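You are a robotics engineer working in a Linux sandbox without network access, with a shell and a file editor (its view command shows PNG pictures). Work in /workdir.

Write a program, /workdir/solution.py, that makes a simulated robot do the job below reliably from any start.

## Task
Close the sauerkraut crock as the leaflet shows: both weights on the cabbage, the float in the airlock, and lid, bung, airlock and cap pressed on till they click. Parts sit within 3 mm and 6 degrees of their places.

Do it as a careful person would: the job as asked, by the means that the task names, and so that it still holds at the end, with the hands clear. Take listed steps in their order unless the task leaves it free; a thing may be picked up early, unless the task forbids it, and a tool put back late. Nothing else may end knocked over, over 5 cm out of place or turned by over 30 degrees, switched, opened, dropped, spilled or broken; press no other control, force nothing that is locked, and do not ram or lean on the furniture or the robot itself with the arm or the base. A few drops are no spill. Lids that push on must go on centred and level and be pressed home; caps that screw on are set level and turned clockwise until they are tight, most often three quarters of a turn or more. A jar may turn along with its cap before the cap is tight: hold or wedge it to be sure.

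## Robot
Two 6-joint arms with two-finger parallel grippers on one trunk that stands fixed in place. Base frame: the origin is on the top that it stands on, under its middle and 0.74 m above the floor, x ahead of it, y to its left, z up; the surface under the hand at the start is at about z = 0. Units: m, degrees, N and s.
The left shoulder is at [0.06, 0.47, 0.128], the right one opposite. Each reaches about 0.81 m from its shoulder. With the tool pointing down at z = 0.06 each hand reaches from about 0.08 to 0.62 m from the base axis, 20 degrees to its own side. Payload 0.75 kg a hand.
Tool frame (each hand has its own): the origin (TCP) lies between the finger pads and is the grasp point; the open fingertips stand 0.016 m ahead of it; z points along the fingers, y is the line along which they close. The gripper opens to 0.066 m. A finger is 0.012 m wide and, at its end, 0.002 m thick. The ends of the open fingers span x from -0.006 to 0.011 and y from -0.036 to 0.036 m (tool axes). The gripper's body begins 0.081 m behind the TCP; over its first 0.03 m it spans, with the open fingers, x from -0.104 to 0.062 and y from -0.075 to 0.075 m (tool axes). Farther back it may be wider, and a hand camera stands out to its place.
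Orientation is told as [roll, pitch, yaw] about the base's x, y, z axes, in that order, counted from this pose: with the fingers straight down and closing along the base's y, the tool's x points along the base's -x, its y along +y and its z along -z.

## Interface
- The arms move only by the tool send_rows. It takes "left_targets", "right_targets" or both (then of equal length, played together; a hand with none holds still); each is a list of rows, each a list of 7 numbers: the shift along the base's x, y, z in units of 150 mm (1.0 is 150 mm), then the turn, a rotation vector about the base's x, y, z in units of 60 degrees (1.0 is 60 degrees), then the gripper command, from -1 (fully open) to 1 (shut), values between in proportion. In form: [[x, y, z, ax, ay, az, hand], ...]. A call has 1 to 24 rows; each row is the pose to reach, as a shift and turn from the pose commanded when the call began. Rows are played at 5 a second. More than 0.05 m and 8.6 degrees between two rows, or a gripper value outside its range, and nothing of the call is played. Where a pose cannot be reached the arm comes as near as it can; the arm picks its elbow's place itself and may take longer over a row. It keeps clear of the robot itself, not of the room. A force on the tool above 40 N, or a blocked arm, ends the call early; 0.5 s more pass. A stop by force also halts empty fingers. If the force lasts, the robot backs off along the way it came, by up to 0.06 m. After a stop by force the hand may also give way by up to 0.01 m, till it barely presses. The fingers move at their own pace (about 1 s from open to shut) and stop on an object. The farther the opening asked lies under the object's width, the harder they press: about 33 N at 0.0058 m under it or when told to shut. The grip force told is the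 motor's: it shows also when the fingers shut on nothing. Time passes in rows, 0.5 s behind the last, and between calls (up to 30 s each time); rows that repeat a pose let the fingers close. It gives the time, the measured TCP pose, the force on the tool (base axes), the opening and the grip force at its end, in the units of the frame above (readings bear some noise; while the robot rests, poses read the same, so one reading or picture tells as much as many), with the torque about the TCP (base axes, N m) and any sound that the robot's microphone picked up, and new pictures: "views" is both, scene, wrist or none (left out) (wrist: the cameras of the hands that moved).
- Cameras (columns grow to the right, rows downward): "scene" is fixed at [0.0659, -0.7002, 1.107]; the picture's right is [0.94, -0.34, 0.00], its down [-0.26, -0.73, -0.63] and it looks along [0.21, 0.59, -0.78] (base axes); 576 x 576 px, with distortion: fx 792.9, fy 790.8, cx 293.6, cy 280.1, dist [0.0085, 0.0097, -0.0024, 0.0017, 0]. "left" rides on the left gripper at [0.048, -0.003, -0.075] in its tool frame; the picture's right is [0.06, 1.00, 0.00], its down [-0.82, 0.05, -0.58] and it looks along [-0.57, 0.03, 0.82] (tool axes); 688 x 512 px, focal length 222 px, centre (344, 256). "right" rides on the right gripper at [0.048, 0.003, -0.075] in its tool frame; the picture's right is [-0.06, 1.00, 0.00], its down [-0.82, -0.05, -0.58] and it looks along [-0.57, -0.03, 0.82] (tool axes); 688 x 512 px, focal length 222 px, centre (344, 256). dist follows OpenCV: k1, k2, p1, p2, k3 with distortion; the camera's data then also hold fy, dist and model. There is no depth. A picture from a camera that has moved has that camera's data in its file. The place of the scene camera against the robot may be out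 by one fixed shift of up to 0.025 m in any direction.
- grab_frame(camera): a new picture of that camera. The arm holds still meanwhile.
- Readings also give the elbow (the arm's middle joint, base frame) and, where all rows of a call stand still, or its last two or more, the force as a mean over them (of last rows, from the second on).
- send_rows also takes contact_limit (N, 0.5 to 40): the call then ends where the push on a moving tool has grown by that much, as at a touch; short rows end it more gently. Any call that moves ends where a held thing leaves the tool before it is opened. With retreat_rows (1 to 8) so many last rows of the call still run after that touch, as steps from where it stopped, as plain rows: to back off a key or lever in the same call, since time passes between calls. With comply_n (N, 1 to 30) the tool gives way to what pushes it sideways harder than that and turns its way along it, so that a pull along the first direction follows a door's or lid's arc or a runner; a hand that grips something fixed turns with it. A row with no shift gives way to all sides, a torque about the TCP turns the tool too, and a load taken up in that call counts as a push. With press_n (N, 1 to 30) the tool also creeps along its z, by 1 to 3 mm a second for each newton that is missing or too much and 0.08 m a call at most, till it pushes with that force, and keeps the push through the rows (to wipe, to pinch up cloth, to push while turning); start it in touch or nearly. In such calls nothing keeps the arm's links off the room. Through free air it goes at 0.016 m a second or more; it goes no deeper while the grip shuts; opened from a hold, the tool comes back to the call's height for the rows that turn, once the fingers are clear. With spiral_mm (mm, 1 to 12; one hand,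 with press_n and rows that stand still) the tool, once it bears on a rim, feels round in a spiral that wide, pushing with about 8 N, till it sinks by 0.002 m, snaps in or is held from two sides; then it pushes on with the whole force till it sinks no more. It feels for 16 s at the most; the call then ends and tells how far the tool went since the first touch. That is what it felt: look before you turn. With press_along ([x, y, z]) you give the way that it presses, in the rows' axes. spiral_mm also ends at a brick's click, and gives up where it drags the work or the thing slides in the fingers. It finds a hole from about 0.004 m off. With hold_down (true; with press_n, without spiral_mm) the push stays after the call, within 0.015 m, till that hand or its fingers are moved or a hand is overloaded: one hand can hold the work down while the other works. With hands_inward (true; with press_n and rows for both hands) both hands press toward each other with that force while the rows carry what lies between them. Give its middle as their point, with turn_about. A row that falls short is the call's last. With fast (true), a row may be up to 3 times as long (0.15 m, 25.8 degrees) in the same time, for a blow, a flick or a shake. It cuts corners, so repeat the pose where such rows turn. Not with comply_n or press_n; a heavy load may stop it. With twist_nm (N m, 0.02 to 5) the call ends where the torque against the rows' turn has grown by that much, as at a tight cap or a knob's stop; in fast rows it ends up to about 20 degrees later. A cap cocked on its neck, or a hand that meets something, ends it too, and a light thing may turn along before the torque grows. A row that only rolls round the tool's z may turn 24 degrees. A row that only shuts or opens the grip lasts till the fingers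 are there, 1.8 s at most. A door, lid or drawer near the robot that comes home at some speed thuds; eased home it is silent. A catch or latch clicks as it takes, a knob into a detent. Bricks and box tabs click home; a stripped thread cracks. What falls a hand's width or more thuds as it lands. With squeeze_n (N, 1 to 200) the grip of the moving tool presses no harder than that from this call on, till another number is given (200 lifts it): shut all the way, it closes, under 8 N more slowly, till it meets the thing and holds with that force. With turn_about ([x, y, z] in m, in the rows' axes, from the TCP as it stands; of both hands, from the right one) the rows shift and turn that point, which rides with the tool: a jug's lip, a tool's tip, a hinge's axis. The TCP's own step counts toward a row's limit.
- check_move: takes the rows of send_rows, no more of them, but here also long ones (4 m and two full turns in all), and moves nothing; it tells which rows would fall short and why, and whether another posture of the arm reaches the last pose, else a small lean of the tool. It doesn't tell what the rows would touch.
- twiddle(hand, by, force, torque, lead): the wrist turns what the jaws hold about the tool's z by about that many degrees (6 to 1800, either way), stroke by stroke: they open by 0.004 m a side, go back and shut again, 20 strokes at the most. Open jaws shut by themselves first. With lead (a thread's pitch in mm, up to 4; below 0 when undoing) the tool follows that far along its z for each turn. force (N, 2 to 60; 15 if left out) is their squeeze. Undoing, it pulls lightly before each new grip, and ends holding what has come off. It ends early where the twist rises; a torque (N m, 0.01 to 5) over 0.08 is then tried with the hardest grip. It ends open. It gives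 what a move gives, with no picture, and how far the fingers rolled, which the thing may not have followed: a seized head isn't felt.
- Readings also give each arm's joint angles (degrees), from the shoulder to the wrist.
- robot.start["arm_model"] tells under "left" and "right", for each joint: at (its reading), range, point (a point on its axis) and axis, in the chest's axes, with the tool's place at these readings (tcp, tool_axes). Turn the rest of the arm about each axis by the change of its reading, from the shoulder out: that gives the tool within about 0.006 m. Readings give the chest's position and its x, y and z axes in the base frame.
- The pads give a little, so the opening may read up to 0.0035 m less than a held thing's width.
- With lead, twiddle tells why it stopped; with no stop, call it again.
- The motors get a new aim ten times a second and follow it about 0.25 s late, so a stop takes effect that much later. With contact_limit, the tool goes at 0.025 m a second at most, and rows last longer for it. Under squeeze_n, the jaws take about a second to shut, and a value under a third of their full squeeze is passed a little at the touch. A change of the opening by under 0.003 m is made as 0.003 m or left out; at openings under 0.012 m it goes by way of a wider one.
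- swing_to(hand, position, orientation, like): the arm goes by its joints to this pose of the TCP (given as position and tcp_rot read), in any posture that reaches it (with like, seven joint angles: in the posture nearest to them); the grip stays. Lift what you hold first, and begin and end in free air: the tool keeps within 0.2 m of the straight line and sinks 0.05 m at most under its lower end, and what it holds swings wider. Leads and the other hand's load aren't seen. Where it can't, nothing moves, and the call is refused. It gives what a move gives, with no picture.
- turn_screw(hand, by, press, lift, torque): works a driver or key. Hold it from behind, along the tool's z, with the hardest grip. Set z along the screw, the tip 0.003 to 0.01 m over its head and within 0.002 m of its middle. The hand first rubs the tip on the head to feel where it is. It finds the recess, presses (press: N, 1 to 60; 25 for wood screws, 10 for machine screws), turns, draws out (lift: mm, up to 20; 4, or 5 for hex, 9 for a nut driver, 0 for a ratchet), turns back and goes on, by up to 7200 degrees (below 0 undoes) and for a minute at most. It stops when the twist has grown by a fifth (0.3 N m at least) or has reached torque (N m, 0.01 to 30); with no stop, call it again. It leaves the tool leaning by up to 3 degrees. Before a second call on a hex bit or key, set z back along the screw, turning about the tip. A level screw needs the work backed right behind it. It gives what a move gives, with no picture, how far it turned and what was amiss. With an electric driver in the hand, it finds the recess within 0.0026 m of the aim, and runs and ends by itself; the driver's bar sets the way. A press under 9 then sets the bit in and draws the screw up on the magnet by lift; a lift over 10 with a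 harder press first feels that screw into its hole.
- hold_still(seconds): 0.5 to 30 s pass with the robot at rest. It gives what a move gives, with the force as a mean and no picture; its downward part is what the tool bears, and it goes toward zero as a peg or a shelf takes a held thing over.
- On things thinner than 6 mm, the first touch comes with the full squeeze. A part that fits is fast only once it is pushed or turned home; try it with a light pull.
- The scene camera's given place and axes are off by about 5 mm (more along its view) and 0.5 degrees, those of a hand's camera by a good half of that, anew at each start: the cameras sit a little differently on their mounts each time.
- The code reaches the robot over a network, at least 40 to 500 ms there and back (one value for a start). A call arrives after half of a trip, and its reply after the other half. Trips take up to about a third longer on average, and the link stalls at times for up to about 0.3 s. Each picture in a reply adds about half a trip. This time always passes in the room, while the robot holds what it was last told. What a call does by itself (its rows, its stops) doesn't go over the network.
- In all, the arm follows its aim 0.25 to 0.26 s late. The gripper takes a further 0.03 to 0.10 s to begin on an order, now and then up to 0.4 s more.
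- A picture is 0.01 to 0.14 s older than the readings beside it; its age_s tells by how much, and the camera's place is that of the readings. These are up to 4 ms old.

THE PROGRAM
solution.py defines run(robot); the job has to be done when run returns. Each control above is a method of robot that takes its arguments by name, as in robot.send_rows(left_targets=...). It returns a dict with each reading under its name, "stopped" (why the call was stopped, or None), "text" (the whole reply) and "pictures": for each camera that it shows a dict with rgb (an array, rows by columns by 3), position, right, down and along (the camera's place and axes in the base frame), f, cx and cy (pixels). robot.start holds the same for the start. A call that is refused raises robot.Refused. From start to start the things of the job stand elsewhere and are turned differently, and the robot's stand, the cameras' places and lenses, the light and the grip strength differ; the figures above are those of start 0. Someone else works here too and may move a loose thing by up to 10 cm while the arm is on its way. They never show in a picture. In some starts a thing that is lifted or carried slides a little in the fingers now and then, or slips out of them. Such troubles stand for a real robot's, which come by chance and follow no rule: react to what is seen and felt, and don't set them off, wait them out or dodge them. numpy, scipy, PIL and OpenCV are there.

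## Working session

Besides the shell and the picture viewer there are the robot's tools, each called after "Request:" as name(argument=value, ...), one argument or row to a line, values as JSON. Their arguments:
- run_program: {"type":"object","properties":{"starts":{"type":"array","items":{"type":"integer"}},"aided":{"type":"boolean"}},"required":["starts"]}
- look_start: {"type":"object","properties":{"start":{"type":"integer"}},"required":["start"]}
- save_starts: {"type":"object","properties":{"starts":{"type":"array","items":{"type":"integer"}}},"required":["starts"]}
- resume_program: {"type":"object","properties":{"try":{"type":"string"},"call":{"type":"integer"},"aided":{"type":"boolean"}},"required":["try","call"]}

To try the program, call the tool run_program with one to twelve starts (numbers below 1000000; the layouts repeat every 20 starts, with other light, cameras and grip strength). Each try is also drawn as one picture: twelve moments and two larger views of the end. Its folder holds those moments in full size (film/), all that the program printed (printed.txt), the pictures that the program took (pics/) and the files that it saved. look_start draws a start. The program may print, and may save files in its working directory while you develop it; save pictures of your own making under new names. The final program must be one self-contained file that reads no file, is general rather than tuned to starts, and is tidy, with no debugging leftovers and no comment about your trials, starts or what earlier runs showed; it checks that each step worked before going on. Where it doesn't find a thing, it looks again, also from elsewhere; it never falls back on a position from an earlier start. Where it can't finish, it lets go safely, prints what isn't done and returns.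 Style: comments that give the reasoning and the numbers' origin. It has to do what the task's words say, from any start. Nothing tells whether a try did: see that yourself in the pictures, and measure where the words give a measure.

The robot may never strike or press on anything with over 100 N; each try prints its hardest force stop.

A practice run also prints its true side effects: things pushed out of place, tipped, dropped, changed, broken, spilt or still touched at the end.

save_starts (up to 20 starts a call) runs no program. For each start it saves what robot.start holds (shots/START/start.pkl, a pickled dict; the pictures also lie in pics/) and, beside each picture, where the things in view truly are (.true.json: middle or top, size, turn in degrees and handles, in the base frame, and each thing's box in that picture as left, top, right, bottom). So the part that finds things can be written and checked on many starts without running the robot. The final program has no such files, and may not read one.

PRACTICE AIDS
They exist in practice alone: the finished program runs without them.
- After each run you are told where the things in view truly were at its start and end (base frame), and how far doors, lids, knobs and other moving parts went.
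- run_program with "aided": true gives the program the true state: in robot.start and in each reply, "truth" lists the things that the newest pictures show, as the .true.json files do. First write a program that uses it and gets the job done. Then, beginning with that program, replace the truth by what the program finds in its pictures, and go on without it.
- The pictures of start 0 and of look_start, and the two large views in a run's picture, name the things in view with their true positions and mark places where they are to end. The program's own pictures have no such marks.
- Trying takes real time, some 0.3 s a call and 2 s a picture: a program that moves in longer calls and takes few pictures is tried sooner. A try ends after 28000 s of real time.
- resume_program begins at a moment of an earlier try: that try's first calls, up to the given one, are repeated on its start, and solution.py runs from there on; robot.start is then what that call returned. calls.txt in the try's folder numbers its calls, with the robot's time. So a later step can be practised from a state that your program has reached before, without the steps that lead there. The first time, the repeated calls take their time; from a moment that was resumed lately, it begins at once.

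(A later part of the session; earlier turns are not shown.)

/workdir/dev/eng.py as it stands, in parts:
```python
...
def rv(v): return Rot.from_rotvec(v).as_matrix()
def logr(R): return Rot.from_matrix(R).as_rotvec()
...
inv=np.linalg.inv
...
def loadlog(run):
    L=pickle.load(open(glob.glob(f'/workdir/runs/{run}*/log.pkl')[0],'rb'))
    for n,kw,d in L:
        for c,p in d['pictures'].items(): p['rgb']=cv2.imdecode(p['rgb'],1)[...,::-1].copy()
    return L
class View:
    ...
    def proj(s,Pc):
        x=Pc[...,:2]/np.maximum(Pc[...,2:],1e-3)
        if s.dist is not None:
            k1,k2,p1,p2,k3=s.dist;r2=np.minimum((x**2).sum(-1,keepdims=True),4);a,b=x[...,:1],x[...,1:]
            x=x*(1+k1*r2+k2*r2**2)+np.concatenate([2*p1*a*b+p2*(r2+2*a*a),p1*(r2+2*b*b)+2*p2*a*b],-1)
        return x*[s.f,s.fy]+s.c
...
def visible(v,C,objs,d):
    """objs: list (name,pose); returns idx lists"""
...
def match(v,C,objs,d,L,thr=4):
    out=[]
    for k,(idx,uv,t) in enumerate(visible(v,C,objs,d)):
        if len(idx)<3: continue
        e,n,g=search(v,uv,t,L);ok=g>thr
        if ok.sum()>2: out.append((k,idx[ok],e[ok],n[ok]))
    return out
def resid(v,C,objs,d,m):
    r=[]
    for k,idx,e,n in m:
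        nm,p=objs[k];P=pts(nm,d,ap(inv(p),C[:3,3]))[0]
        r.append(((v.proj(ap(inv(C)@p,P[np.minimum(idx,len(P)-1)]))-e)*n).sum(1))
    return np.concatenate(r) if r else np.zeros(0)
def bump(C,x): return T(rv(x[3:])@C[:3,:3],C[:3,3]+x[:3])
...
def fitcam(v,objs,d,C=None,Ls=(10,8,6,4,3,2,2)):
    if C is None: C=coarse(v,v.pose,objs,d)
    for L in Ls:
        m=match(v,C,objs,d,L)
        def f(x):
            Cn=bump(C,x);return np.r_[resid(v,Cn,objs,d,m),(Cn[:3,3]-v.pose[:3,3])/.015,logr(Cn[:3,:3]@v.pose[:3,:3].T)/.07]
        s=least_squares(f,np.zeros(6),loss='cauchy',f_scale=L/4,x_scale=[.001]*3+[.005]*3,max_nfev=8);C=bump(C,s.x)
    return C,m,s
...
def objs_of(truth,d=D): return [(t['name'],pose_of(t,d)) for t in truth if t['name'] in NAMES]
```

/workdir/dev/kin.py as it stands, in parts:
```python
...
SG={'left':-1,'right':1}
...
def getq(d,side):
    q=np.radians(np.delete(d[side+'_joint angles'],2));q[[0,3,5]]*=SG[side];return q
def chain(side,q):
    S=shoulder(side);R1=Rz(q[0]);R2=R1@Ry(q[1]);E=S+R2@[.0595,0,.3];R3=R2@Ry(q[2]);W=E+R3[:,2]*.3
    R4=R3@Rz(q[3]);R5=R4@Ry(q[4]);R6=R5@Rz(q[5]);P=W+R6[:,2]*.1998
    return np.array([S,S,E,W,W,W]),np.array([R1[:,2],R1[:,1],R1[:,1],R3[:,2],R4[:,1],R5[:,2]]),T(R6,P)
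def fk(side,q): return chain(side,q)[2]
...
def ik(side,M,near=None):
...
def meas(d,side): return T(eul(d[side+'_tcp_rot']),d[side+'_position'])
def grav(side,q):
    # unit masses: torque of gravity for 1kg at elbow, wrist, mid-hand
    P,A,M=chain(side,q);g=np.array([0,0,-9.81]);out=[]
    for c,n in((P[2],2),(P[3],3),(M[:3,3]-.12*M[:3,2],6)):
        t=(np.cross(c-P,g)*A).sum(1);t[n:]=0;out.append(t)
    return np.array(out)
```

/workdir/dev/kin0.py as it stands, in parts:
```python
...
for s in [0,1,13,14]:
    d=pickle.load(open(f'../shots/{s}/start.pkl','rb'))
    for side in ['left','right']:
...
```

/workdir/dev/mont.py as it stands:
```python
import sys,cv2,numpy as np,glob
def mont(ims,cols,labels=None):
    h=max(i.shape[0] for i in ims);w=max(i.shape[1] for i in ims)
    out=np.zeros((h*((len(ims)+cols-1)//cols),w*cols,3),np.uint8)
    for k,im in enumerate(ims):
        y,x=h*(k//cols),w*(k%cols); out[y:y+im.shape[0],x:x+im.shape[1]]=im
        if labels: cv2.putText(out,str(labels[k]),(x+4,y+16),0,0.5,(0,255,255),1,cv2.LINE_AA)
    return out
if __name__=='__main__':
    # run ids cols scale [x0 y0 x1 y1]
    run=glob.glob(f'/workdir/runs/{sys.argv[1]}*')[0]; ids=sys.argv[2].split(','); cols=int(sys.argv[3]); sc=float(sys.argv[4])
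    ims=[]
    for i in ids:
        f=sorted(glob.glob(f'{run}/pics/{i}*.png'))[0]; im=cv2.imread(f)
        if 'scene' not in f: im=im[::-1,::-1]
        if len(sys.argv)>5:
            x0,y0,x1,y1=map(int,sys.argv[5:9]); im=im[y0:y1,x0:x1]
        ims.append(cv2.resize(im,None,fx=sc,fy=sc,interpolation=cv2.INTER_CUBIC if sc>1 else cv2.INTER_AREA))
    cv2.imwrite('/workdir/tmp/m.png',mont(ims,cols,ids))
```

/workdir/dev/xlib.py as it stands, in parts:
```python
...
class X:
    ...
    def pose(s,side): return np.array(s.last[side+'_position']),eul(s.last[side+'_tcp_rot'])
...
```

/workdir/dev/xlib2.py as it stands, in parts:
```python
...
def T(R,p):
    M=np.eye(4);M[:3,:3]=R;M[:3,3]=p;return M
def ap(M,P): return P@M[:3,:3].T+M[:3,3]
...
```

Request:
run_program(
  starts=[4],
  aided=true,
)

```text
start 4: the program ran to its end; ended at 304 s after 244 calls; force stops 0; side effects: none; picture: runs/004_start4/film.png
truly, at the start (base frame, m): sauerkraut crock middle [0.33, 0.027, 0.068], turned 93.0 degrees; crock weight middle [0.255, 0.352, 0.016], turned -55.0 degrees; crock weight middle [0.343, 0.228, 0.016], turned -10.0 degrees; airlock float middle [0.476, 0.177, 0.018], turned 129.0 degrees; crock lid middle [0.236, -0.205, 0.018], turned -124.0 degrees; rubber bung middle [0.174, -0.002, 0.013], turned 107.0 degrees; airlock cup middle [0.434, -0.35, 0.019], turned -71.0 degrees; airlock cap middle [0.481, 0.024, 0.008], turned 81.0 degrees; leaflet middle [0.635, 0.276, 0.133], turned -91.0 degrees; mason jar middle [0.65, -0.34, 0.063], turned -99.0 degrees
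truly, at the end (base frame, m): sauerkraut crock middle [0.33, 0.027, 0.068], turned 93.0 degrees; crock weight middle [0.255, 0.352, 0.016], turned -55.0 degrees; crock weight middle [0.343, 0.228, 0.016], turned -10.0 degrees; airlock float middle [0.476, 0.177, 0.018], turned 129.0 degrees; crock lid middle [0.236, -0.205, 0.018], turned -124.0 degrees; rubber bung middle [0.174, -0.002, 0.013], turned 107.0 degrees; airlock cup middle [0.434, -0.35, 0.019], turned -71.0 degrees; airlock cap middle [0.481, 0.024, 0.008], turned 81.0 degrees; leaflet middle [0.635, 0.276, 0.133], turned -91.0 degrees; mason jar middle [0.65, -0.34, 0.063], turned -99.0 degrees; mason jar middle [0.662, -0.45, 0.063], turned -88.0 degrees; canning jar middle [0.65, -0.57, 0.083], turned -77.0 degrees
-1 0.066 0.066 0.2
-0.33 0.0439 0.0439 0.1
-0.09 0.0361 0.0361 0.1
0.3 0.023 0.023 0.0
0.64 0.012 0.012 0.2
1 0.0 0.0 26.0
-1 0.066 0.066 0.1
```

```bash
cd /workdir; ls runs/004_start4/pics/*.png | head -32 | xargs -n1 basename | tr '\n' ' '; cd dev; cat > s2.py <<'EOF'
from kin import *
L=loadlog('004')
np.set_printoptions(precision=2,linewidth=200,formatter={'float':lambda x:'%6.2f'%x})
side='left';c=np.zeros(3);p0=None
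for i,(n,kw,d) in enumerate(L):
    if n=='send_rows' and 'left_targets' in kw:
        r=np.array(kw['left_targets'][-1])
        if abs(np.linalg.norm(r[:3]*.15)-.002)<1e-6:
            if p0 is None: p0=np.array(prev['left_position']);q0=getq(prev,side);M0=meas(prev,side)
            c+=r[:3]*.15;q=getq(d,side);qc=ik(side,bump(fk(side,q0),np.r_[c,0,0,0]),q)
            if i%1==0 and (abs(c[1])<1e-9): print(c*1e3,(d['left_position']-p0)*1e3,'dqc',np.degrees(qc-q0)[[0,1,2,4]],'dq',np.degrees(q-q0)[[0,1,2,4]],'F',d['left_force'])
        prev=d
    if n=='hold_still': print((d['left_position']-p0)*1e3,d['text'][-300:])
EOF
python3 s2.py
```

```text
000_left.png 000_right.png 000_scene.png 003_scene.png 006_left.png 007_right.png 011_left.png 012_right.png 016_left.png 017_right.png 021_left.png 022_right.png 026_left.png 027_right.png 031_left.png 032_right.png 036_left.png 037_right.png 042_right.png 043_scene.png 046_right.png 047_scene.png 050_right.png 051_scene.png 054_right.png 055_scene.png 058_right.png 059_scene.png 064_right.png 065_scene.png 143_left.png 145_left.png [  2.00   0.00   0.00] [  1.10  -1.90  -1.00] dqc [  0.26   0.20  -0.25   0.03] dq [  0.00   0.30  -0.30  -0.20] F [-4.3, 4.7, -2.9]
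[  4.00   0.00   0.00] [  1.20  -2.40  -1.00] dqc [  0.52   0.41  -0.50   0.07] dq [  0.00   0.40  -0.40  -0.20] F [-4.4, 5.5, -2.8]
[  6.00   0.00   0.00] [  3.80  -3.70  -0.50] dqc [  0.79   0.61  -0.75   0.11] dq [  0.30   0.80  -0.90  -0.20] F [-4.1, 5.3, -2.6]
[  8.00   0.00   0.00] [  5.00  -4.20  -0.20] dqc [  1.04   0.82  -1.01   0.15] dq [  0.40   0.90  -1.10  -0.20] F [-5.0, 5.4, -4.0]
[ 10.00   0.00   0.00] [  6.50  -3.90   0.30] dqc [  1.30   1.02  -1.27   0.19] dq [  0.60   1.10  -1.30   0.00] F [-5.4, 5.5, -2.8]
[  8.00   0.00   0.00] [  6.50  -3.80   0.40] dqc [  1.04   0.82  -1.01   0.15] dq [  0.60   1.10  -1.40   0.00] F [-2.6, 3.9, -2.1]
[  6.00   0.00   0.00] [  6.70  -3.80   0.40] dqc [  0.79   0.61  -0.75   0.11] dq [  0.60   1.10  -1.40   0.00] F [0.9, -0.1, -0.3]
[  4.00   0.00   0.00] [  6.00  -4.20   0.50] dqc [  0.52   0.41  -0.50   0.07] dq [  0.50   1.10  -1.40   0.00] F [2.1, -1.3, -0.6]
[  2.00   0.00   0.00] [  5.00  -4.80   0.30] dqc [  0.26   0.20  -0.25   0.03] dq [  0.30   1.10  -1.40   0.00] F [3.0, -3.1, 1.8]
[  0.00   0.00   0.00] [  3.20  -5.10  -0.50] dqc [  0.00  -0.00   0.00   0.00] dq [  0.00   1.00  -1.20   0.00] F [4.1, -5.2, 2.0]
[ -2.00   0.00   0.00] [  1.30  -5.60  -1.30] dqc [ -0.26  -0.20   0.25  -0.03] dq [ -0.30   1.00  -1.00   0.00] F [4.9, -6.3, 2.3]
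[ -4.00   0.00   0.00] [ -0.70  -6.10  -1.70] dqc [ -0.53  -0.40   0.49  -0.06] dq [ -0.60   0.90  -0.80   0.00] F [4.4, -6.4, 2.2]
[ -6.00   0.00   0.00] [ -2.90  -5.10  -2.00] dqc [ -0.80  -0.60   0.73  -0.09] dq [ -0.80   0.60  -0.40   0.00] F [5.5, -6.5, 2.3]
[ -8.00   0.00   0.00] [ -5.20  -5.50  -1.10] dqc [ -1.07  -0.79   0.97  -0.12] dq [ -1.10   0.40  -0.20  -0.10] F [4.3, -6.0, 2.3]
[-10.00   0.00   0.00] [ -7.00  -6.40  -0.60] dqc [ -1.34  -0.98   1.20  -0.15] dq [ -1.50   0.20  -0.20  -0.10] F [4.0, -6.8, 1.5]
[ -8.00   0.00   0.00] [ -7.20  -6.30  -0.70] dqc [ -1.07  -0.79   0.97  -0.12] dq [ -1.50   0.20  -0.10  -0.10] F [3.1, -5.3, 1.0]
[ -6.00   0.00   0.00] [ -7.20  -6.30  -0.70] dqc [ -0.80  -0.60   0.73  -0.09] dq [ -1.50   0.20  -0.10  -0.10] F [1.5, -2.5, 0.0]
[ -4.00   0.00   0.00] [ -5.70  -5.20  -0.80] dqc [ -0.53  -0.40   0.49  -0.06] dq [ -1.20   0.20  -0.10  -0.10] F [-0.6, -0.4, -0.9]
[ -2.00   0.00   0.00] [ -4.90  -4.80  -0.60] dqc [ -0.26  -0.20   0.25  -0.03] dq [ -1.00   0.20  -0.20  -0.10] F [-2.9, 3.2, -1.7]
[  0.00   0.00   0.00] [ -3.40  -4.30  -0.20] dqc [ -0.00  -0.00   0.00   0.00] dq [ -0.80   0.20  -0.20  -0.10] F [-3.6, 4.9, -3.0]
[  0.00   0.00   0.00] [  0.40  -2.30   0.90] dqc [ -0.00  -0.00   0.00   0.00] dq [ -0.10   0.20  -0.40  -0.10] F [-3.6, 5.7, -2.8]
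[  0.00   0.00   0.00] [ -0.90  -8.30  -1.90] dqc [ -0.00  -0.00   0.00   0.00] dq [ -0.80   1.30  -1.20   0.10] F [3.2, -7.1, 1.8]
[  0.00   0.00   2.00] [ -1.20  -7.90  -2.00] dqc [ -0.00  -0.03  -0.35   0.38] dq [ -0.80   1.20  -1.20   0.20] F [1.0, -4.4, -0.4]
[  0.00   0.00   4.00] [ -1.90  -6.60  -1.40] dqc [ -0.00  -0.06  -0.69   0.75] dq [ -0.80   1.10  -1.20   0.60] F [1.0, -3.2, -1.6]
[  0.00   0.00   6.00] [ -2.40  -6.00  -0.40] dqc [ -0.00  -0.08  -1.05   1.13] dq [ -0.80   1.10  -1.50   1.00] F [-1.1, -0.4, -4.1]
[  0.00   0.00   8.00] [ -2.40  -5.70   0.50] dqc [  0.00  -0.11  -1.40   1.51] dq [ -0.70   1.10  -1.70   1.40] F [-0.6, -1.6, -3.5]
[  0.00   0.00  10.00] [ -2.50  -5.40   2.10] dqc [  0.00  -0.13  -1.76   1.88] dq [ -0.70   1.00  -1.90   1.60] F [-0.8, 0.3, -3.2]
[  0.00   0.00   8.00] [ -2.30  -5.60   3.30] dqc [  0.00  -0.11  -1.40   1.51] dq [ -0.70   1.00  -2.00   1.70] F [-1.0, -0.7, -2.4]
[  0.00   0.00   6.00] [ -1.80  -6.40   3.70] dqc [  0.00  -0.08  -1.05   1.13] dq [ -0.70   1.00  -2.00   1.40] F [-0.1, -1.2, -1.3]
[  0.00   0.00   4.00] [ -1.00  -7.30   3.70] dqc [  0.00  -0.06  -0.69   0.75] dq [ -0.70   1.00  -1.90   0.90] F [3.4, -6.2, 2.4]
[  0.00   0.00   2.00] [ -1.00  -7.30   1.80] dqc [  0.00  -0.03  -0.35   0.38] dq [ -0.70   1.00  -1.60   0.50] F [2.6, -6.1, 2.3]
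[  0.00   0.00   0.00] [ -0.80  -7.10   0.00] dqc [  0.00  -0.00   0.00  -0.00] dq [ -0.70   0.90  -1.20   0.20] F [2.9, -6.2, 1.6]
[  0.00   0.00  -2.00] [ -0.80  -7.20  -1.10] dqc [  0.00   0.03   0.34  -0.38] dq [ -0.70   0.90  -0.90  -0.30] F [2.8, -5.4, 2.0]
[  0.00   0.00  -4.00] [ -1.00  -7.00  -3.40] dqc [  0.00   0.07   0.68  -0.75] dq [ -0.70   0.90  -0.50  -0.70] F [3.6, -4.8, 2.7]
[  0.00   0.00  -6.00] [ -1.20  -6.70  -5.70] dqc [  0.00   0.11   1.02  -1.13] dq [ -0.60   0.90   0.00  -1.10] F [3.0, -5.4, 3.4]
[  0.00   0.00  -8.00] [ -1.10  -6.90  -6.50] dqc [  0.00   0.15   1.36  -1.50] dq [ -0.60   0.90   0.20  -1.40] F [1.4, -4.4, 3.8]
[  0.00   0.00 -10.00] [ -1.30  -6.90  -8.50] dqc [  0.00   0.19   1.69  -1.87] dq [ -0.60   0.90   0.60  -1.70] F [1.3, -4.2, 2.0]
[  0.00   0.00  -8.00] [ -1.40  -6.50  -8.70] dqc [  0.00   0.15   1.36  -1.50] dq [ -0.60   0.90   0.60  -1.60] F [0.3, -1.7, -0.9]
[  0.00   0.00  -6.00] [ -1.80  -5.30  -9.10] dqc [  0.00   0.11   1.02  -1.13] dq [ -0.60   0.90   0.60  -1.30] F [-0.7, 0.7, -2.0]
[  0.00   0.00  -4.00] [ -2.00  -4.90  -8.60] dqc [  0.00   0.07   0.68  -0.75] dq [ -0.60   0.90   0.40  -1.00] F [-1.0, 2.3, -2.6]
[  0.00   0.00  -2.00] [ -1.70  -5.20  -5.70] dqc [  0.00   0.03   0.34  -0.38] dq [ -0.60   0.90  -0.10  -0.50] F [-2.3, 2.1, -3.8]
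[  0.00   0.00   0.00] [ -1.80  -4.80  -4.50] dqc [  0.00  -0.00   0.00   0.00] dq [ -0.60   0.90  -0.30  -0.10] F [-1.1, 1.4, -4.3]
[ -1.30  -5.00  -3.50] [0.4, 0.13, -0.03]
right_torque: [0.04, -0.03, 0.02]
right_finger_gap: 0.066
right_grasp_force: 0.0
right_joint angles: [12.5, -20.9, 0.0, 102.5, -0.3, 98.4, 12.4]
right_elbow: [0.01, -0.481, 0.4301]
chest position: [-0.0, -0.0, 0.1279]
chest axes: [[1.0, 0.0, 0.0], [0.0, 1.0, 0.0], [0.0, 0.0, 1.0]]
```

```bash
cd /workdir/dev; cat > h1.py <<'EOF'
from kin import *
from mont import mont
L=loadlog('004');ims=[]
for i,(n,kw,d) in enumerate(L):
    if 'left_position' in d: last=d
    if n=='grab_frame' and kw['camera']=='right' and abs(last['left_position'][1]-.13)<.02 and i<70:
        v=View(d['pictures']['right']);M=inv(v.pose)@meas(last,'left');sc=2
        im=cv2.resize(cv2.convertScaleAbs(v.rgb[...,::-1],alpha=1.8),None,fx=sc,fy=sc,interpolation=cv2.INTER_CUBIC)
        g=np.arange(-.1,.101,.02)
        for z in np.arange(-.2,.021,.02):
            for a in g:
                for P,col in(([a,0,z],(0,0,255)),([0,a,z],(0,255,0))):
                    u=v.proj(ap(M,np.array(P)))*sc
                    if (col[2] and len(ims) in(1,)) or (col[1] and len(ims) in (3,4,5)): cv2.circle(im,(int(u[0]),int(u[1])),3 if abs(z)<1e-6 or abs(z+.1)<1e-6 else 2,col,-1)
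        ims.append(im[::-1,::-1][120:700,420:960])
cv2.imwrite('/workdir/tmp/m.png',mont(ims,3))
EOF
python3 h1.py
```

```text
(no output)
```

View /workdir/tmp/m.png

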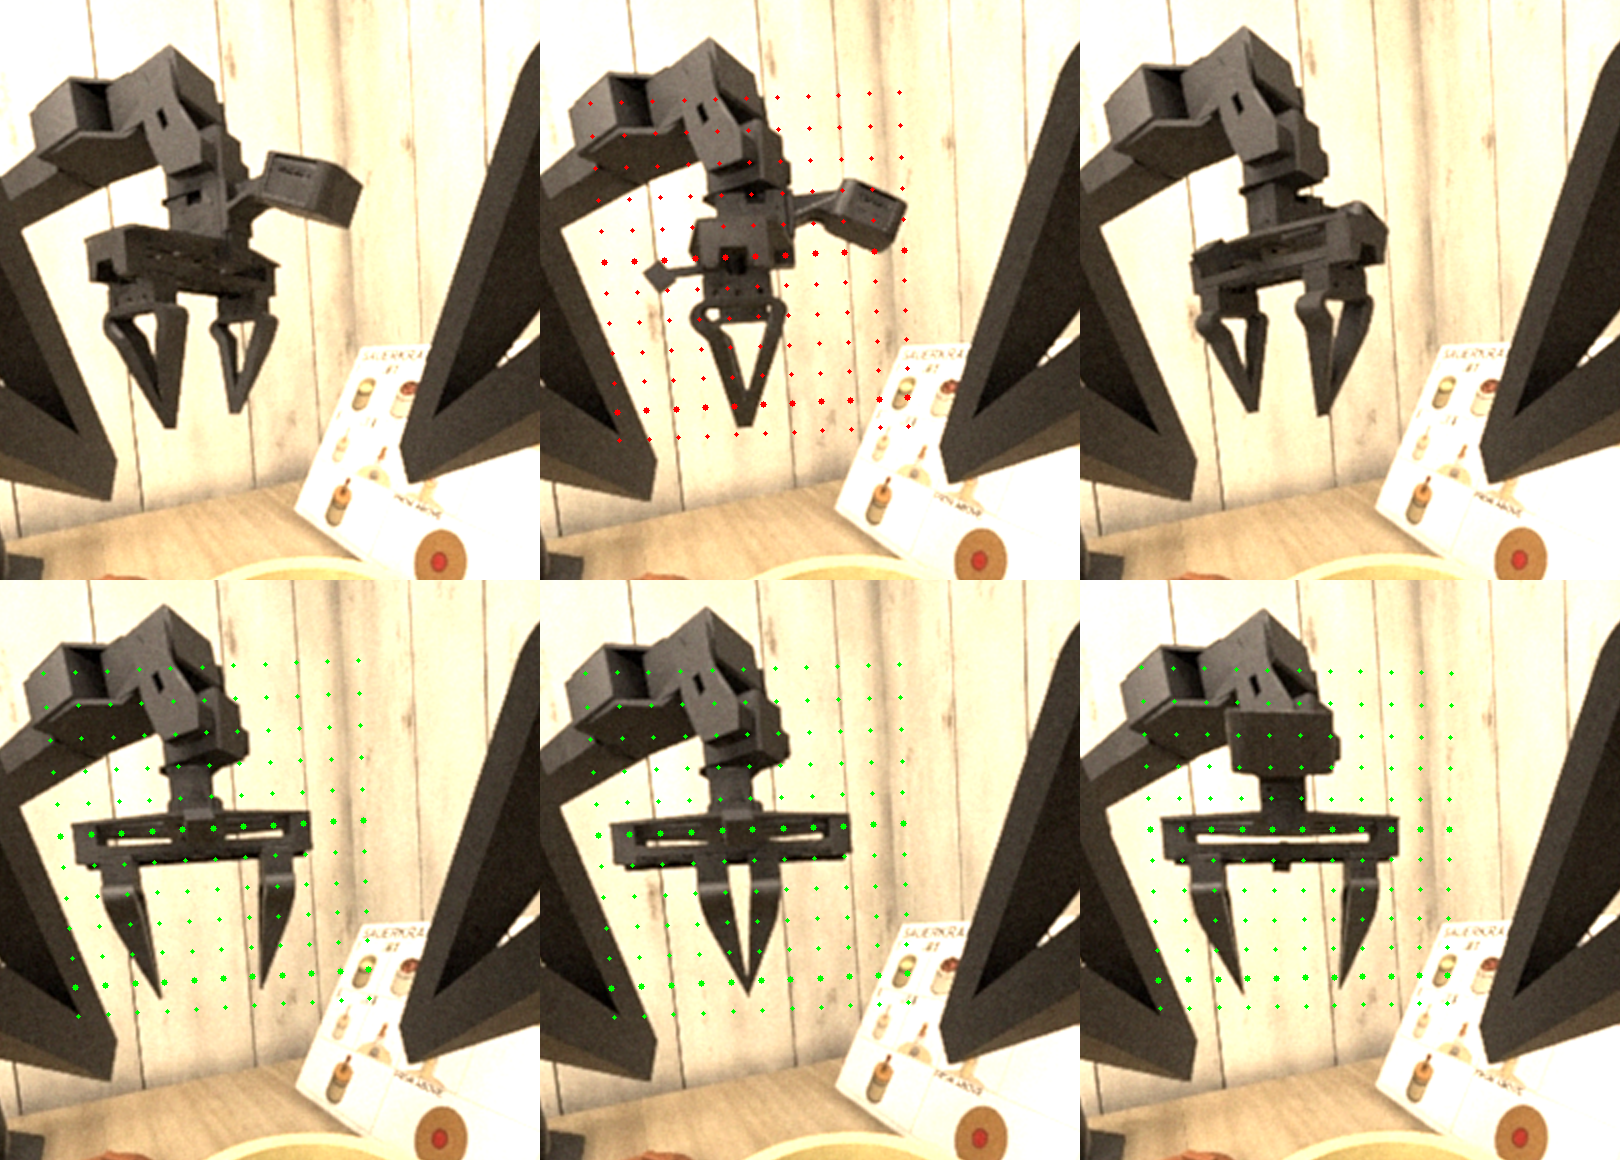

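```bash
cd /workdir/dev; cat > c2.py <<'EOF'
from kin import *
import multiprocessing as mp
cv2.setNumThreads(1)
def views():
    out=[]
    for run in('003','004'):
        L=loadlog(run)
        for i,(n,kw,d) in enumerate(L):
            if 'left_position' in d: last=d
            if n!='grab_frame' or kw['camera']=='scene' or i<(22 if run=='003' else 100): continue
            out.append(dict(run=run,i=i,side=kw['camera'],pic=d['pictures'][kw['camera']],truth=d['truth'],last={k:v for k,v in last.items() if k!='pictures'}))
    for s in range(20):
        d=pickle.load(open(f'../shots/{s}/start.pkl','rb'))
        for side in SG: out.append(dict(run=f's{s}',i=0,side=side,pic=d['pictures'][side],truth=json.load(open(f'../shots/{s}/pics/000_{side}.true.json'))['things'],last={k:v for k,v in d.items() if k!='pictures'}))
    return out
FREE='cr cl cb cz l1 l0 lc lh b0 bp bh u0 us wR wc wt wl ww wy cR lR bR fR kR uR cH lH bH fH kH wH'.split()
def work(a):
    w,d=a;v=View(w['pic']);objs=objs_of(w['truth'],d)
    C,m,s=fitcam(v,objs,d,w.get('C'),(10,8,6,4,3,2) if 'C' not in w else (3,2))
    m=match(v,C,objs,d,2.5);r=resid(v,C,objs,d,m);J=[]
    for k in range(6): J.append((resid(v,bump(C,np.eye(6)[k]*1e-5),objs,d,m)-r)/1e-5)
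    for j,(n,p) in enumerate(objs):
        for k in(0,1,5):
            o=list(objs);o[j]=(n,T(rv(np.eye(6)[k,3:]*1e-5)@p[:3,:3],p[:3,3]+np.eye(6)[k,:3]*1e-5));J.append((resid(v,C,o,d,m)-r)/1e-5*(1 if k<2 or n in('crock weight','airlock cup') else 0))
    for k in FREE:
        d2=dict(d);d2[k]+=1e-7;o=objs_of(w['truth'],d2);r2=resid(v,C,o,d2,m);J.append(np.clip((r2-r)/1e-7,-1e4,1e4))
    J=np.array(J).T;W=1/(1+(r/.5)**2)/.5**2
    return C,J.T@(J*W[:,None]),J.T@(W*r),len(objs),np.median(abs(r)),len(r)
if __name__=='__main__':
    V=views();d=dict(D);d['cR']+=1e-5;d['lR']+=1e-5
    for it in range(3):
        with mp.Pool(2) as p: R=p.map(work,[(w,d) for w in V])
        nf=len(FREE);H=np.eye(nf)/.002**2;g=np.zeros(nf)
        for k in 'cH lH bH fH kH wH'.split(): j=FREE.index(k);H[j,j]+=1/.00003**2
        for k in 'cR lR'.split(): j=FREE.index(k);H[j,j]+=1/.00003**2
        for w,(C,h,b,no,med,n) in zip(V,R):
            w.update(C=C,H=h,b=b,med=med,n=n);k=6+3*no
            P=np.diag(np.r_[[1/.01**2]*3,[1/.05**2]*3,[1/.0003**2,1/.0003**2,1/.005**2]*no]);A=inv(h[:k,:k]+P)
            w['cov']=A[:6,:6];w['dx']=-(A@b[:k])[:6]
            H+=h[k:,k:]-h[k:,:k]@A@h[:k,k:];g+=b[k:]-h[k:,:k]@A@b[:k]
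        dx=-np.linalg.solve(H,g)
        for k,x in zip(FREE,dx): d[k]+=x
        print(it,np.median([w['med'] for w in V]),{k:round(float(d[k])*1e3,1) for k in FREE},flush=True)
    pickle.dump((V,d),open('/workdir/tmp/c2.pkl','wb'))
EOF
time OMP_NUM_THREADS=1 python3 c2.py
```

```text
0 0.3415640145447648 {'cr': 63.9, 'cl': 125.0, 'cb': 74.5, 'cz': 90.2, 'l1': 20.1, 'l0': 8.4, 'lc': 21.6, 'lh': 13.7, 'b0': 13.6, 'bp': 12.2, 'bh': 5.7, 'u0': 22.0, 'us': 4.2, 'wR': 61.5, 'wc': 1.8, 'wt': 14.9, 'wl': 23.0, 'ww': 6.1, 'wy': 26.5, 'cR': 78.1, 'lR': 78.1, 'bR': 17.7, 'fR': 11.3, 'kR': 21.6, 'uR': 18.4, 'cH': 135.1, 'lH': 36.0, 'bH': 25.9, 'fH': 35.8, 'kH': 15.7, 'wH': 30.7}
1 0.25785169004899444 {'cr': 63.8, 'cl': 125.0, 'cb': 74.3, 'cz': 90.2, 'l1': 20.1, 'l0': 8.5, 'lc': 22.2, 'lh': 13.9, 'b0': 13.4, 'bp': 12.0, 'bh': 5.8, 'u0': 22.1, 'us': 3.9, 'wR': 61.3, 'wc': 1.7, 'wt': 14.8, 'wl': 23.1, 'ww': 6.1, 'wy': 26.2, 'cR': 78.1, 'lR': 78.1, 'bR': 17.6, 'fR': 11.2, 'kR': 21.4, 'uR': 18.4, 'cH': 135.1, 'lH': 36.0, 'bH': 25.8, 'fH': 35.5, 'kH': 15.4, 'wH': 30.4}
2 0.23531718550589423 {'cr': 63.8, 'cl': 124.9, 'cb': 74.2, 'cz': 90.1, 'l1': 20.1, 'l0': 8.5, 'lc': 22.7, 'lh': 13.9, 'b0': 13.4, 'bp': 12.0, 'bh': 5.8, 'u0': 22.2, 'us': 3.7, 'wR': 61.2, 'wc': 1.7, 'wt': 14.8, 'wl': 23.1, 'ww': 6.1, 'wy': 26.1, 'cR': 78.1, 'lR': 78.0, 'bR': 17.6, 'fR': 11.2, 'kR': 21.4, 'uR': 18.3, 'cH': 135.1, 'lH': 36.0, 'bH': 25.7, 'fH': 35.4, 'kH': 15.2, 'wH': 30.0}
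real	1m24.508s
user	2m43.495s
sys	0m0.959s
```

```bash
cd /workdir/dev; cat > c3.py <<'EOF'
from kin import *
V,d=pickle.load(open('/workdir/tmp/c2.pkl','rb'))
np.set_printoptions(precision=2,linewidth=200,formatter={'float':lambda x:'%6.2f'%x})
def skew(v): return np.array([[0,-v[2],v[1]],[v[2],0,-v[0]],[-v[1],v[0],0]])
for run in('004','003'):
  L=loadlog(run)
  for side in SG:
    W=[w for w in V if w['run']==run and w['side']==side and w['med']<.4]
    rows=[]
    for w in W:
        q=getq(w['last'],side);P,A,M=chain(side,q);v=View(w['pic']);C=bump(w['C'],w['dx']);c=v.pose[:3,3]
        y=np.r_[C[:3,3]-c,logr(C[:3,:3]@v.pose[:3,:3].T)]
        Jq=np.vstack([np.cross(A,c-P).T,A.T]);R=M[:3,:3]
        Jm=np.block([[R,0*R],[0*R,R]]);G=np.array([.8,.6,.9])@grav(side,q)
        G[5]=np.dot(np.cross(R@[-.08,0,0],[0,0,-9.81*.1]),A[5])
        prev=[x[2] for x in L[:w['i']] if x[0] in('send_rows','start') and (x[0]=='start' or side+'_targets' in x[1])][-2]
        dq=q-getq(prev,side)
        rows.append((y,Jq,Jm,G,dq,w['cov'],q))
    print(run,side,len(rows))
    for name in('none','mount','off+mount','+grav','+gsign','+dir','+sin','+base'):
        X=[];Y=[]
        for y,Jq,Jm,G,dq,cov,q in rows:
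            cols=[np.zeros((6,1))];pr=[1]
            if name!='none': cols+=[Jm];pr+=[.003]*3+[.006 if name!='mount' else .05]*3
            if name not in('none','mount'): cols+=[Jq];pr+=[.03]*6
            if name in('+grav','+gsign','+dir','+sin','+base'): cols+=[Jq*G];pr+=[.005,.005,.005,.02,.02,.1]
            if name in('+gsign',): cols+=[Jq*np.tanh(G/.05)];pr+=[.01]*6
            if name in('+dir',): cols+=[Jq*np.tanh(dq/.02)];pr+=[.01]*6
            if name in('+sin',): cols+=[Jq*q];pr+=[.02]*6
            if name in('+base',): cols+=[np.eye(6)[:,:3]];pr+=[.003]*3
            X.append(np.hstack(cols));Y.append(y)
        pr=np.array(pr);H=np.diag(1/pr**2);g=0;Ws=[inv(r[5]+np.diag([.0004**2]*3+[.001**2]*3)) for r in rows]
        for x,y,Wt in zip(X,Y,Ws): H=H+x.T@Wt@x;g=g+x.T@Wt@y
        th=np.linalg.solve(H,g);E=np.array([y-x@th for x,y in zip(X,Y)]);chi=np.array([e@Wt@e for e,Wt in zip(E,Ws)])
        print('  ',name.ljust(9),'chi',np.median(chi).round(1),'rms',np.median(abs(E),0)*1.48*np.r_[[1e3]*3,[57.3]*3])
        if name in('off+mount','+grav','+gsign','+dir','+sin') and run=='004':
            print('        mount',th[1:4]*1e3,np.degrees(th[4:7]),'off',np.degrees(th[7:13]),'rest',np.degrees(th[13:]))
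EOF
python3 c3.py
```

```text
004 left 30
   none      chi 5535.1 rms [  4.91   3.13   1.54   2.77   2.57   6.20]
   mount     chi 350.0 rms [  1.79   1.46   0.85   0.74   0.90   0.46]
   off+mount chi 7.8 rms [  0.95   0.51   0.62   0.05   0.07   0.09]
        mount [  1.50   0.84   2.02] [ -0.08  -0.04  -0.24] off [  0.28  -0.25  -0.03  -1.62  -0.54  -3.66] rest []
   +grav     chi 6.8 rms [  0.82   0.52   0.44   0.07   0.06   0.09]
        mount [  1.45   0.83   2.12] [ -0.08  -0.01  -0.23] off [  0.28  -0.51  -0.02  -1.62  -0.55  -3.66] rest [  0.00   0.04   0.00  -0.03   0.05   0.23]
   +gsign    chi 7.0 rms [  0.81   0.53   0.44   0.06   0.07   0.09]
        mount [  1.46   0.83   2.13] [ -0.08  -0.01  -0.23] off [  0.28  -0.45   0.03  -1.62  -0.55  -3.66] rest [  0.00   0.04  -0.01   0.02  -0.09  -0.80   0.00  -0.05   0.00  -0.01   0.04   0.06]
   +dir      chi 7.0 rms [  0.87   0.54   0.43   0.06   0.06   0.09]
        mount [  1.37   0.84   2.14] [ -0.08  -0.02  -0.23] off [  0.28  -0.51   0.02  -1.62  -0.55  -3.66] rest [  0.00   0.04  -0.00  -0.05   0.08   0.02   0.02   0.00  -0.00   0.00   0.01   0.02]
   +sin      chi 6.0 rms [  0.72   0.57   0.38   0.06   0.07   0.10]
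        mount [  1.13   0.90   2.32] [ -0.08  -0.02  -0.22] off [  0.53  -0.22  -0.01  -1.62  -0.66  -3.69] rest [  0.00  -0.02  -0.00  -0.07   0.26  -2.72   0.26   0.39   0.02   0.07   0.10   0.11]
   +base     chi 1.9 rms [  0.35   0.27   0.29   0.02   0.05   0.07]
004 right 30
   none      chi 1096.7 rms [  3.82   5.59   3.21   1.38   1.09   2.70]
   mount     chi 134.8 rms [  1.71   1.31   0.70   0.48   0.75   0.31]
   off+mount chi 5.4 rms [  0.71   0.70   0.54   0.07   0.12   0.06]
        mount [ -0.86  -2.80  -2.47] [  0.04  -0.05   0.09] off [ -0.23   0.10  -0.07  -0.32   1.17   1.68] rest []
   +grav     chi 5.0 rms [  0.69   0.77   0.42   0.07   0.13   0.07]
        mount [ -0.86  -2.79  -2.50] [  0.04  -0.07   0.09] off [ -0.23   0.20  -0.19  -0.32   1.18   1.67] rest [  0.00  -0.01   0.02   0.18  -0.02   0.20]
   +gsign    chi 5.0 rms [  0.69   0.77   0.42   0.07   0.13   0.07]
        mount [ -0.86  -2.79  -2.50] [  0.04  -0.07   0.09] off [ -0.23   0.18  -0.18  -0.33   1.19   1.68] rest [  0.00  -0.01   0.03   0.18   0.01   0.14   0.00   0.02  -0.02  -0.00  -0.01   0.00]
   +dir      chi 5.5 rms [  0.68   0.77   0.40   0.06   0.13   0.06]
        mount [ -0.87  -2.77  -2.46] [  0.03  -0.06   0.09] off [ -0.24   0.21  -0.22  -0.33   1.19   1.67] rest [  0.00  -0.01   0.03   0.20  -0.01   0.32   0.00   0.01   0.01   0.00   0.01  -0.00]
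   +sin      chi 5.3 rms [  0.61   0.57   0.41   0.07   0.12   0.06]
        mount [ -0.86  -2.82  -2.31] [  0.04  -0.07   0.08] off [ -0.17  -0.27  -0.58  -0.32   0.88   1.68] rest [  0.00   0.07   0.01   0.10   0.31   0.28  -0.06  -0.28   0.25  -0.03   0.27  -0.00]
   +base     chi 1.3 rms [  0.28   0.23   0.20   0.03   0.04   0.04]
003 left 12
   none      chi 734.2 rms [  0.57   2.57   5.31   1.86   0.69   2.49]
   mount     chi 15.5 rms [  0.28   0.76   0.96   0.18   0.14   0.14]
   off+mount chi 7.4 rms [  0.90   0.67   0.95   0.21   0.15   0.13]
   +grav     chi 6.9 rms [  0.77   0.84   0.85   0.19   0.13   0.12]
   +gsign    chi 6.9 rms [  0.82   0.90   0.86   0.21   0.16   0.09]
   +dir      chi 7.1 rms [  0.71   0.91   0.75   0.21   0.15   0.09]
   +sin      chi 6.5 rms [  0.94   0.96   0.77   0.18   0.17   0.06]
   +base     chi 6.1 rms [  0.49   0.59   0.74   0.19   0.13   0.11]
003 right 6
   none      chi 563.7 rms [  3.10   1.05   3.77   2.15   0.71   2.51]
   mount     chi 207.7 rms [  1.42   4.67   2.58   0.47   0.62   1.88]
   off+mount chi 100.4 rms [  2.68   3.74   2.22   0.62   0.85   1.65]
   +grav     chi 65.7 rms [  2.27   3.83   1.23   0.42   0.62   1.59]
   +gsign    chi 76.5 rms [  1.88   3.52   1.59   0.35   0.64   1.74]
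   +dir      chi 52.1 rms [  3.13   2.40   1.04   0.17   0.69   1.99]
   +sin      chi 36.2 rms [  1.61   3.42   0.66   0.43   0.56   0.39]
   +base     chi 65.4 rms [  2.26   1.63   1.19   0.38   0.70   1.67]
```

```bash
cd /workdir/dev; cat > z1.py <<'EOF'
from kin import *
from mont import mont
V,d=pickle.load(open('/workdir/tmp/c2.pkl','rb'))
ims=[]
for nm,k in(('crock lid',2),('rubber bung',2),('airlock float',1),('airlock cap',1),('crock weight',2),('airlock cup',2),('sauerkraut crock',2)):
    c=[]
    for w in V:
        v=View(w['pic']);objs=objs_of(w['truth'],d)
        for o in objs:
            if o[0]!=nm: continue
            p=ap(inv(w['C'])@o[1],np.array([0,.02*(nm=='crock weight'),.13 if 'saue' in nm else .04 if 'cup' in nm else .025]));u=v.proj(p)
            if p[2]>0 and 120<u[0]<560 and 40<u[1]<(250 if abs(u[0]-344)>50 else 400):
                e=ap(inv(o[1]),w['C'][:3,3]);ob=np.hypot(*e[:2])/abs(e[2])
                c.append((p[2]*(1+(ob<.6)*.7),id(w),w,u,objs,p[2]))
    c.sort(key=lambda a:a[:2])
    for _,_,w,u,objs,z in c[:k]:
        v=View(w['pic']);R={'crock lid':.04,'sauerkraut crock':.11,'crock weight':.08,'airlock cup':.05}.get(nm,.035)*222/z;sc=200/R
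        A=np.array([[-sc,0,200+sc*u[0]],[0,-sc,200+sc*u[1]]]);im=cv2.warpAffine(cv2.convertScaleAbs(v.rgb[...,::-1],alpha=2.5 if 'bung' in nm else 1.1),A,(400,400),flags=cv2.INTER_CUBIC)
        for idx,uv,t in visible(v,w['C'],objs,d):
            for q in uv@A[:,:2].T+A[:,2]: cv2.circle(im,tuple((q*16).astype(int).tolist()),12,(255,0,0),-1,cv2.LINE_AA,4)
        ims.append(im)
cv2.imwrite('/workdir/tmp/m.png',mont(ims,4))
EOF
python3 z1.py
```

```text
(no output)
```

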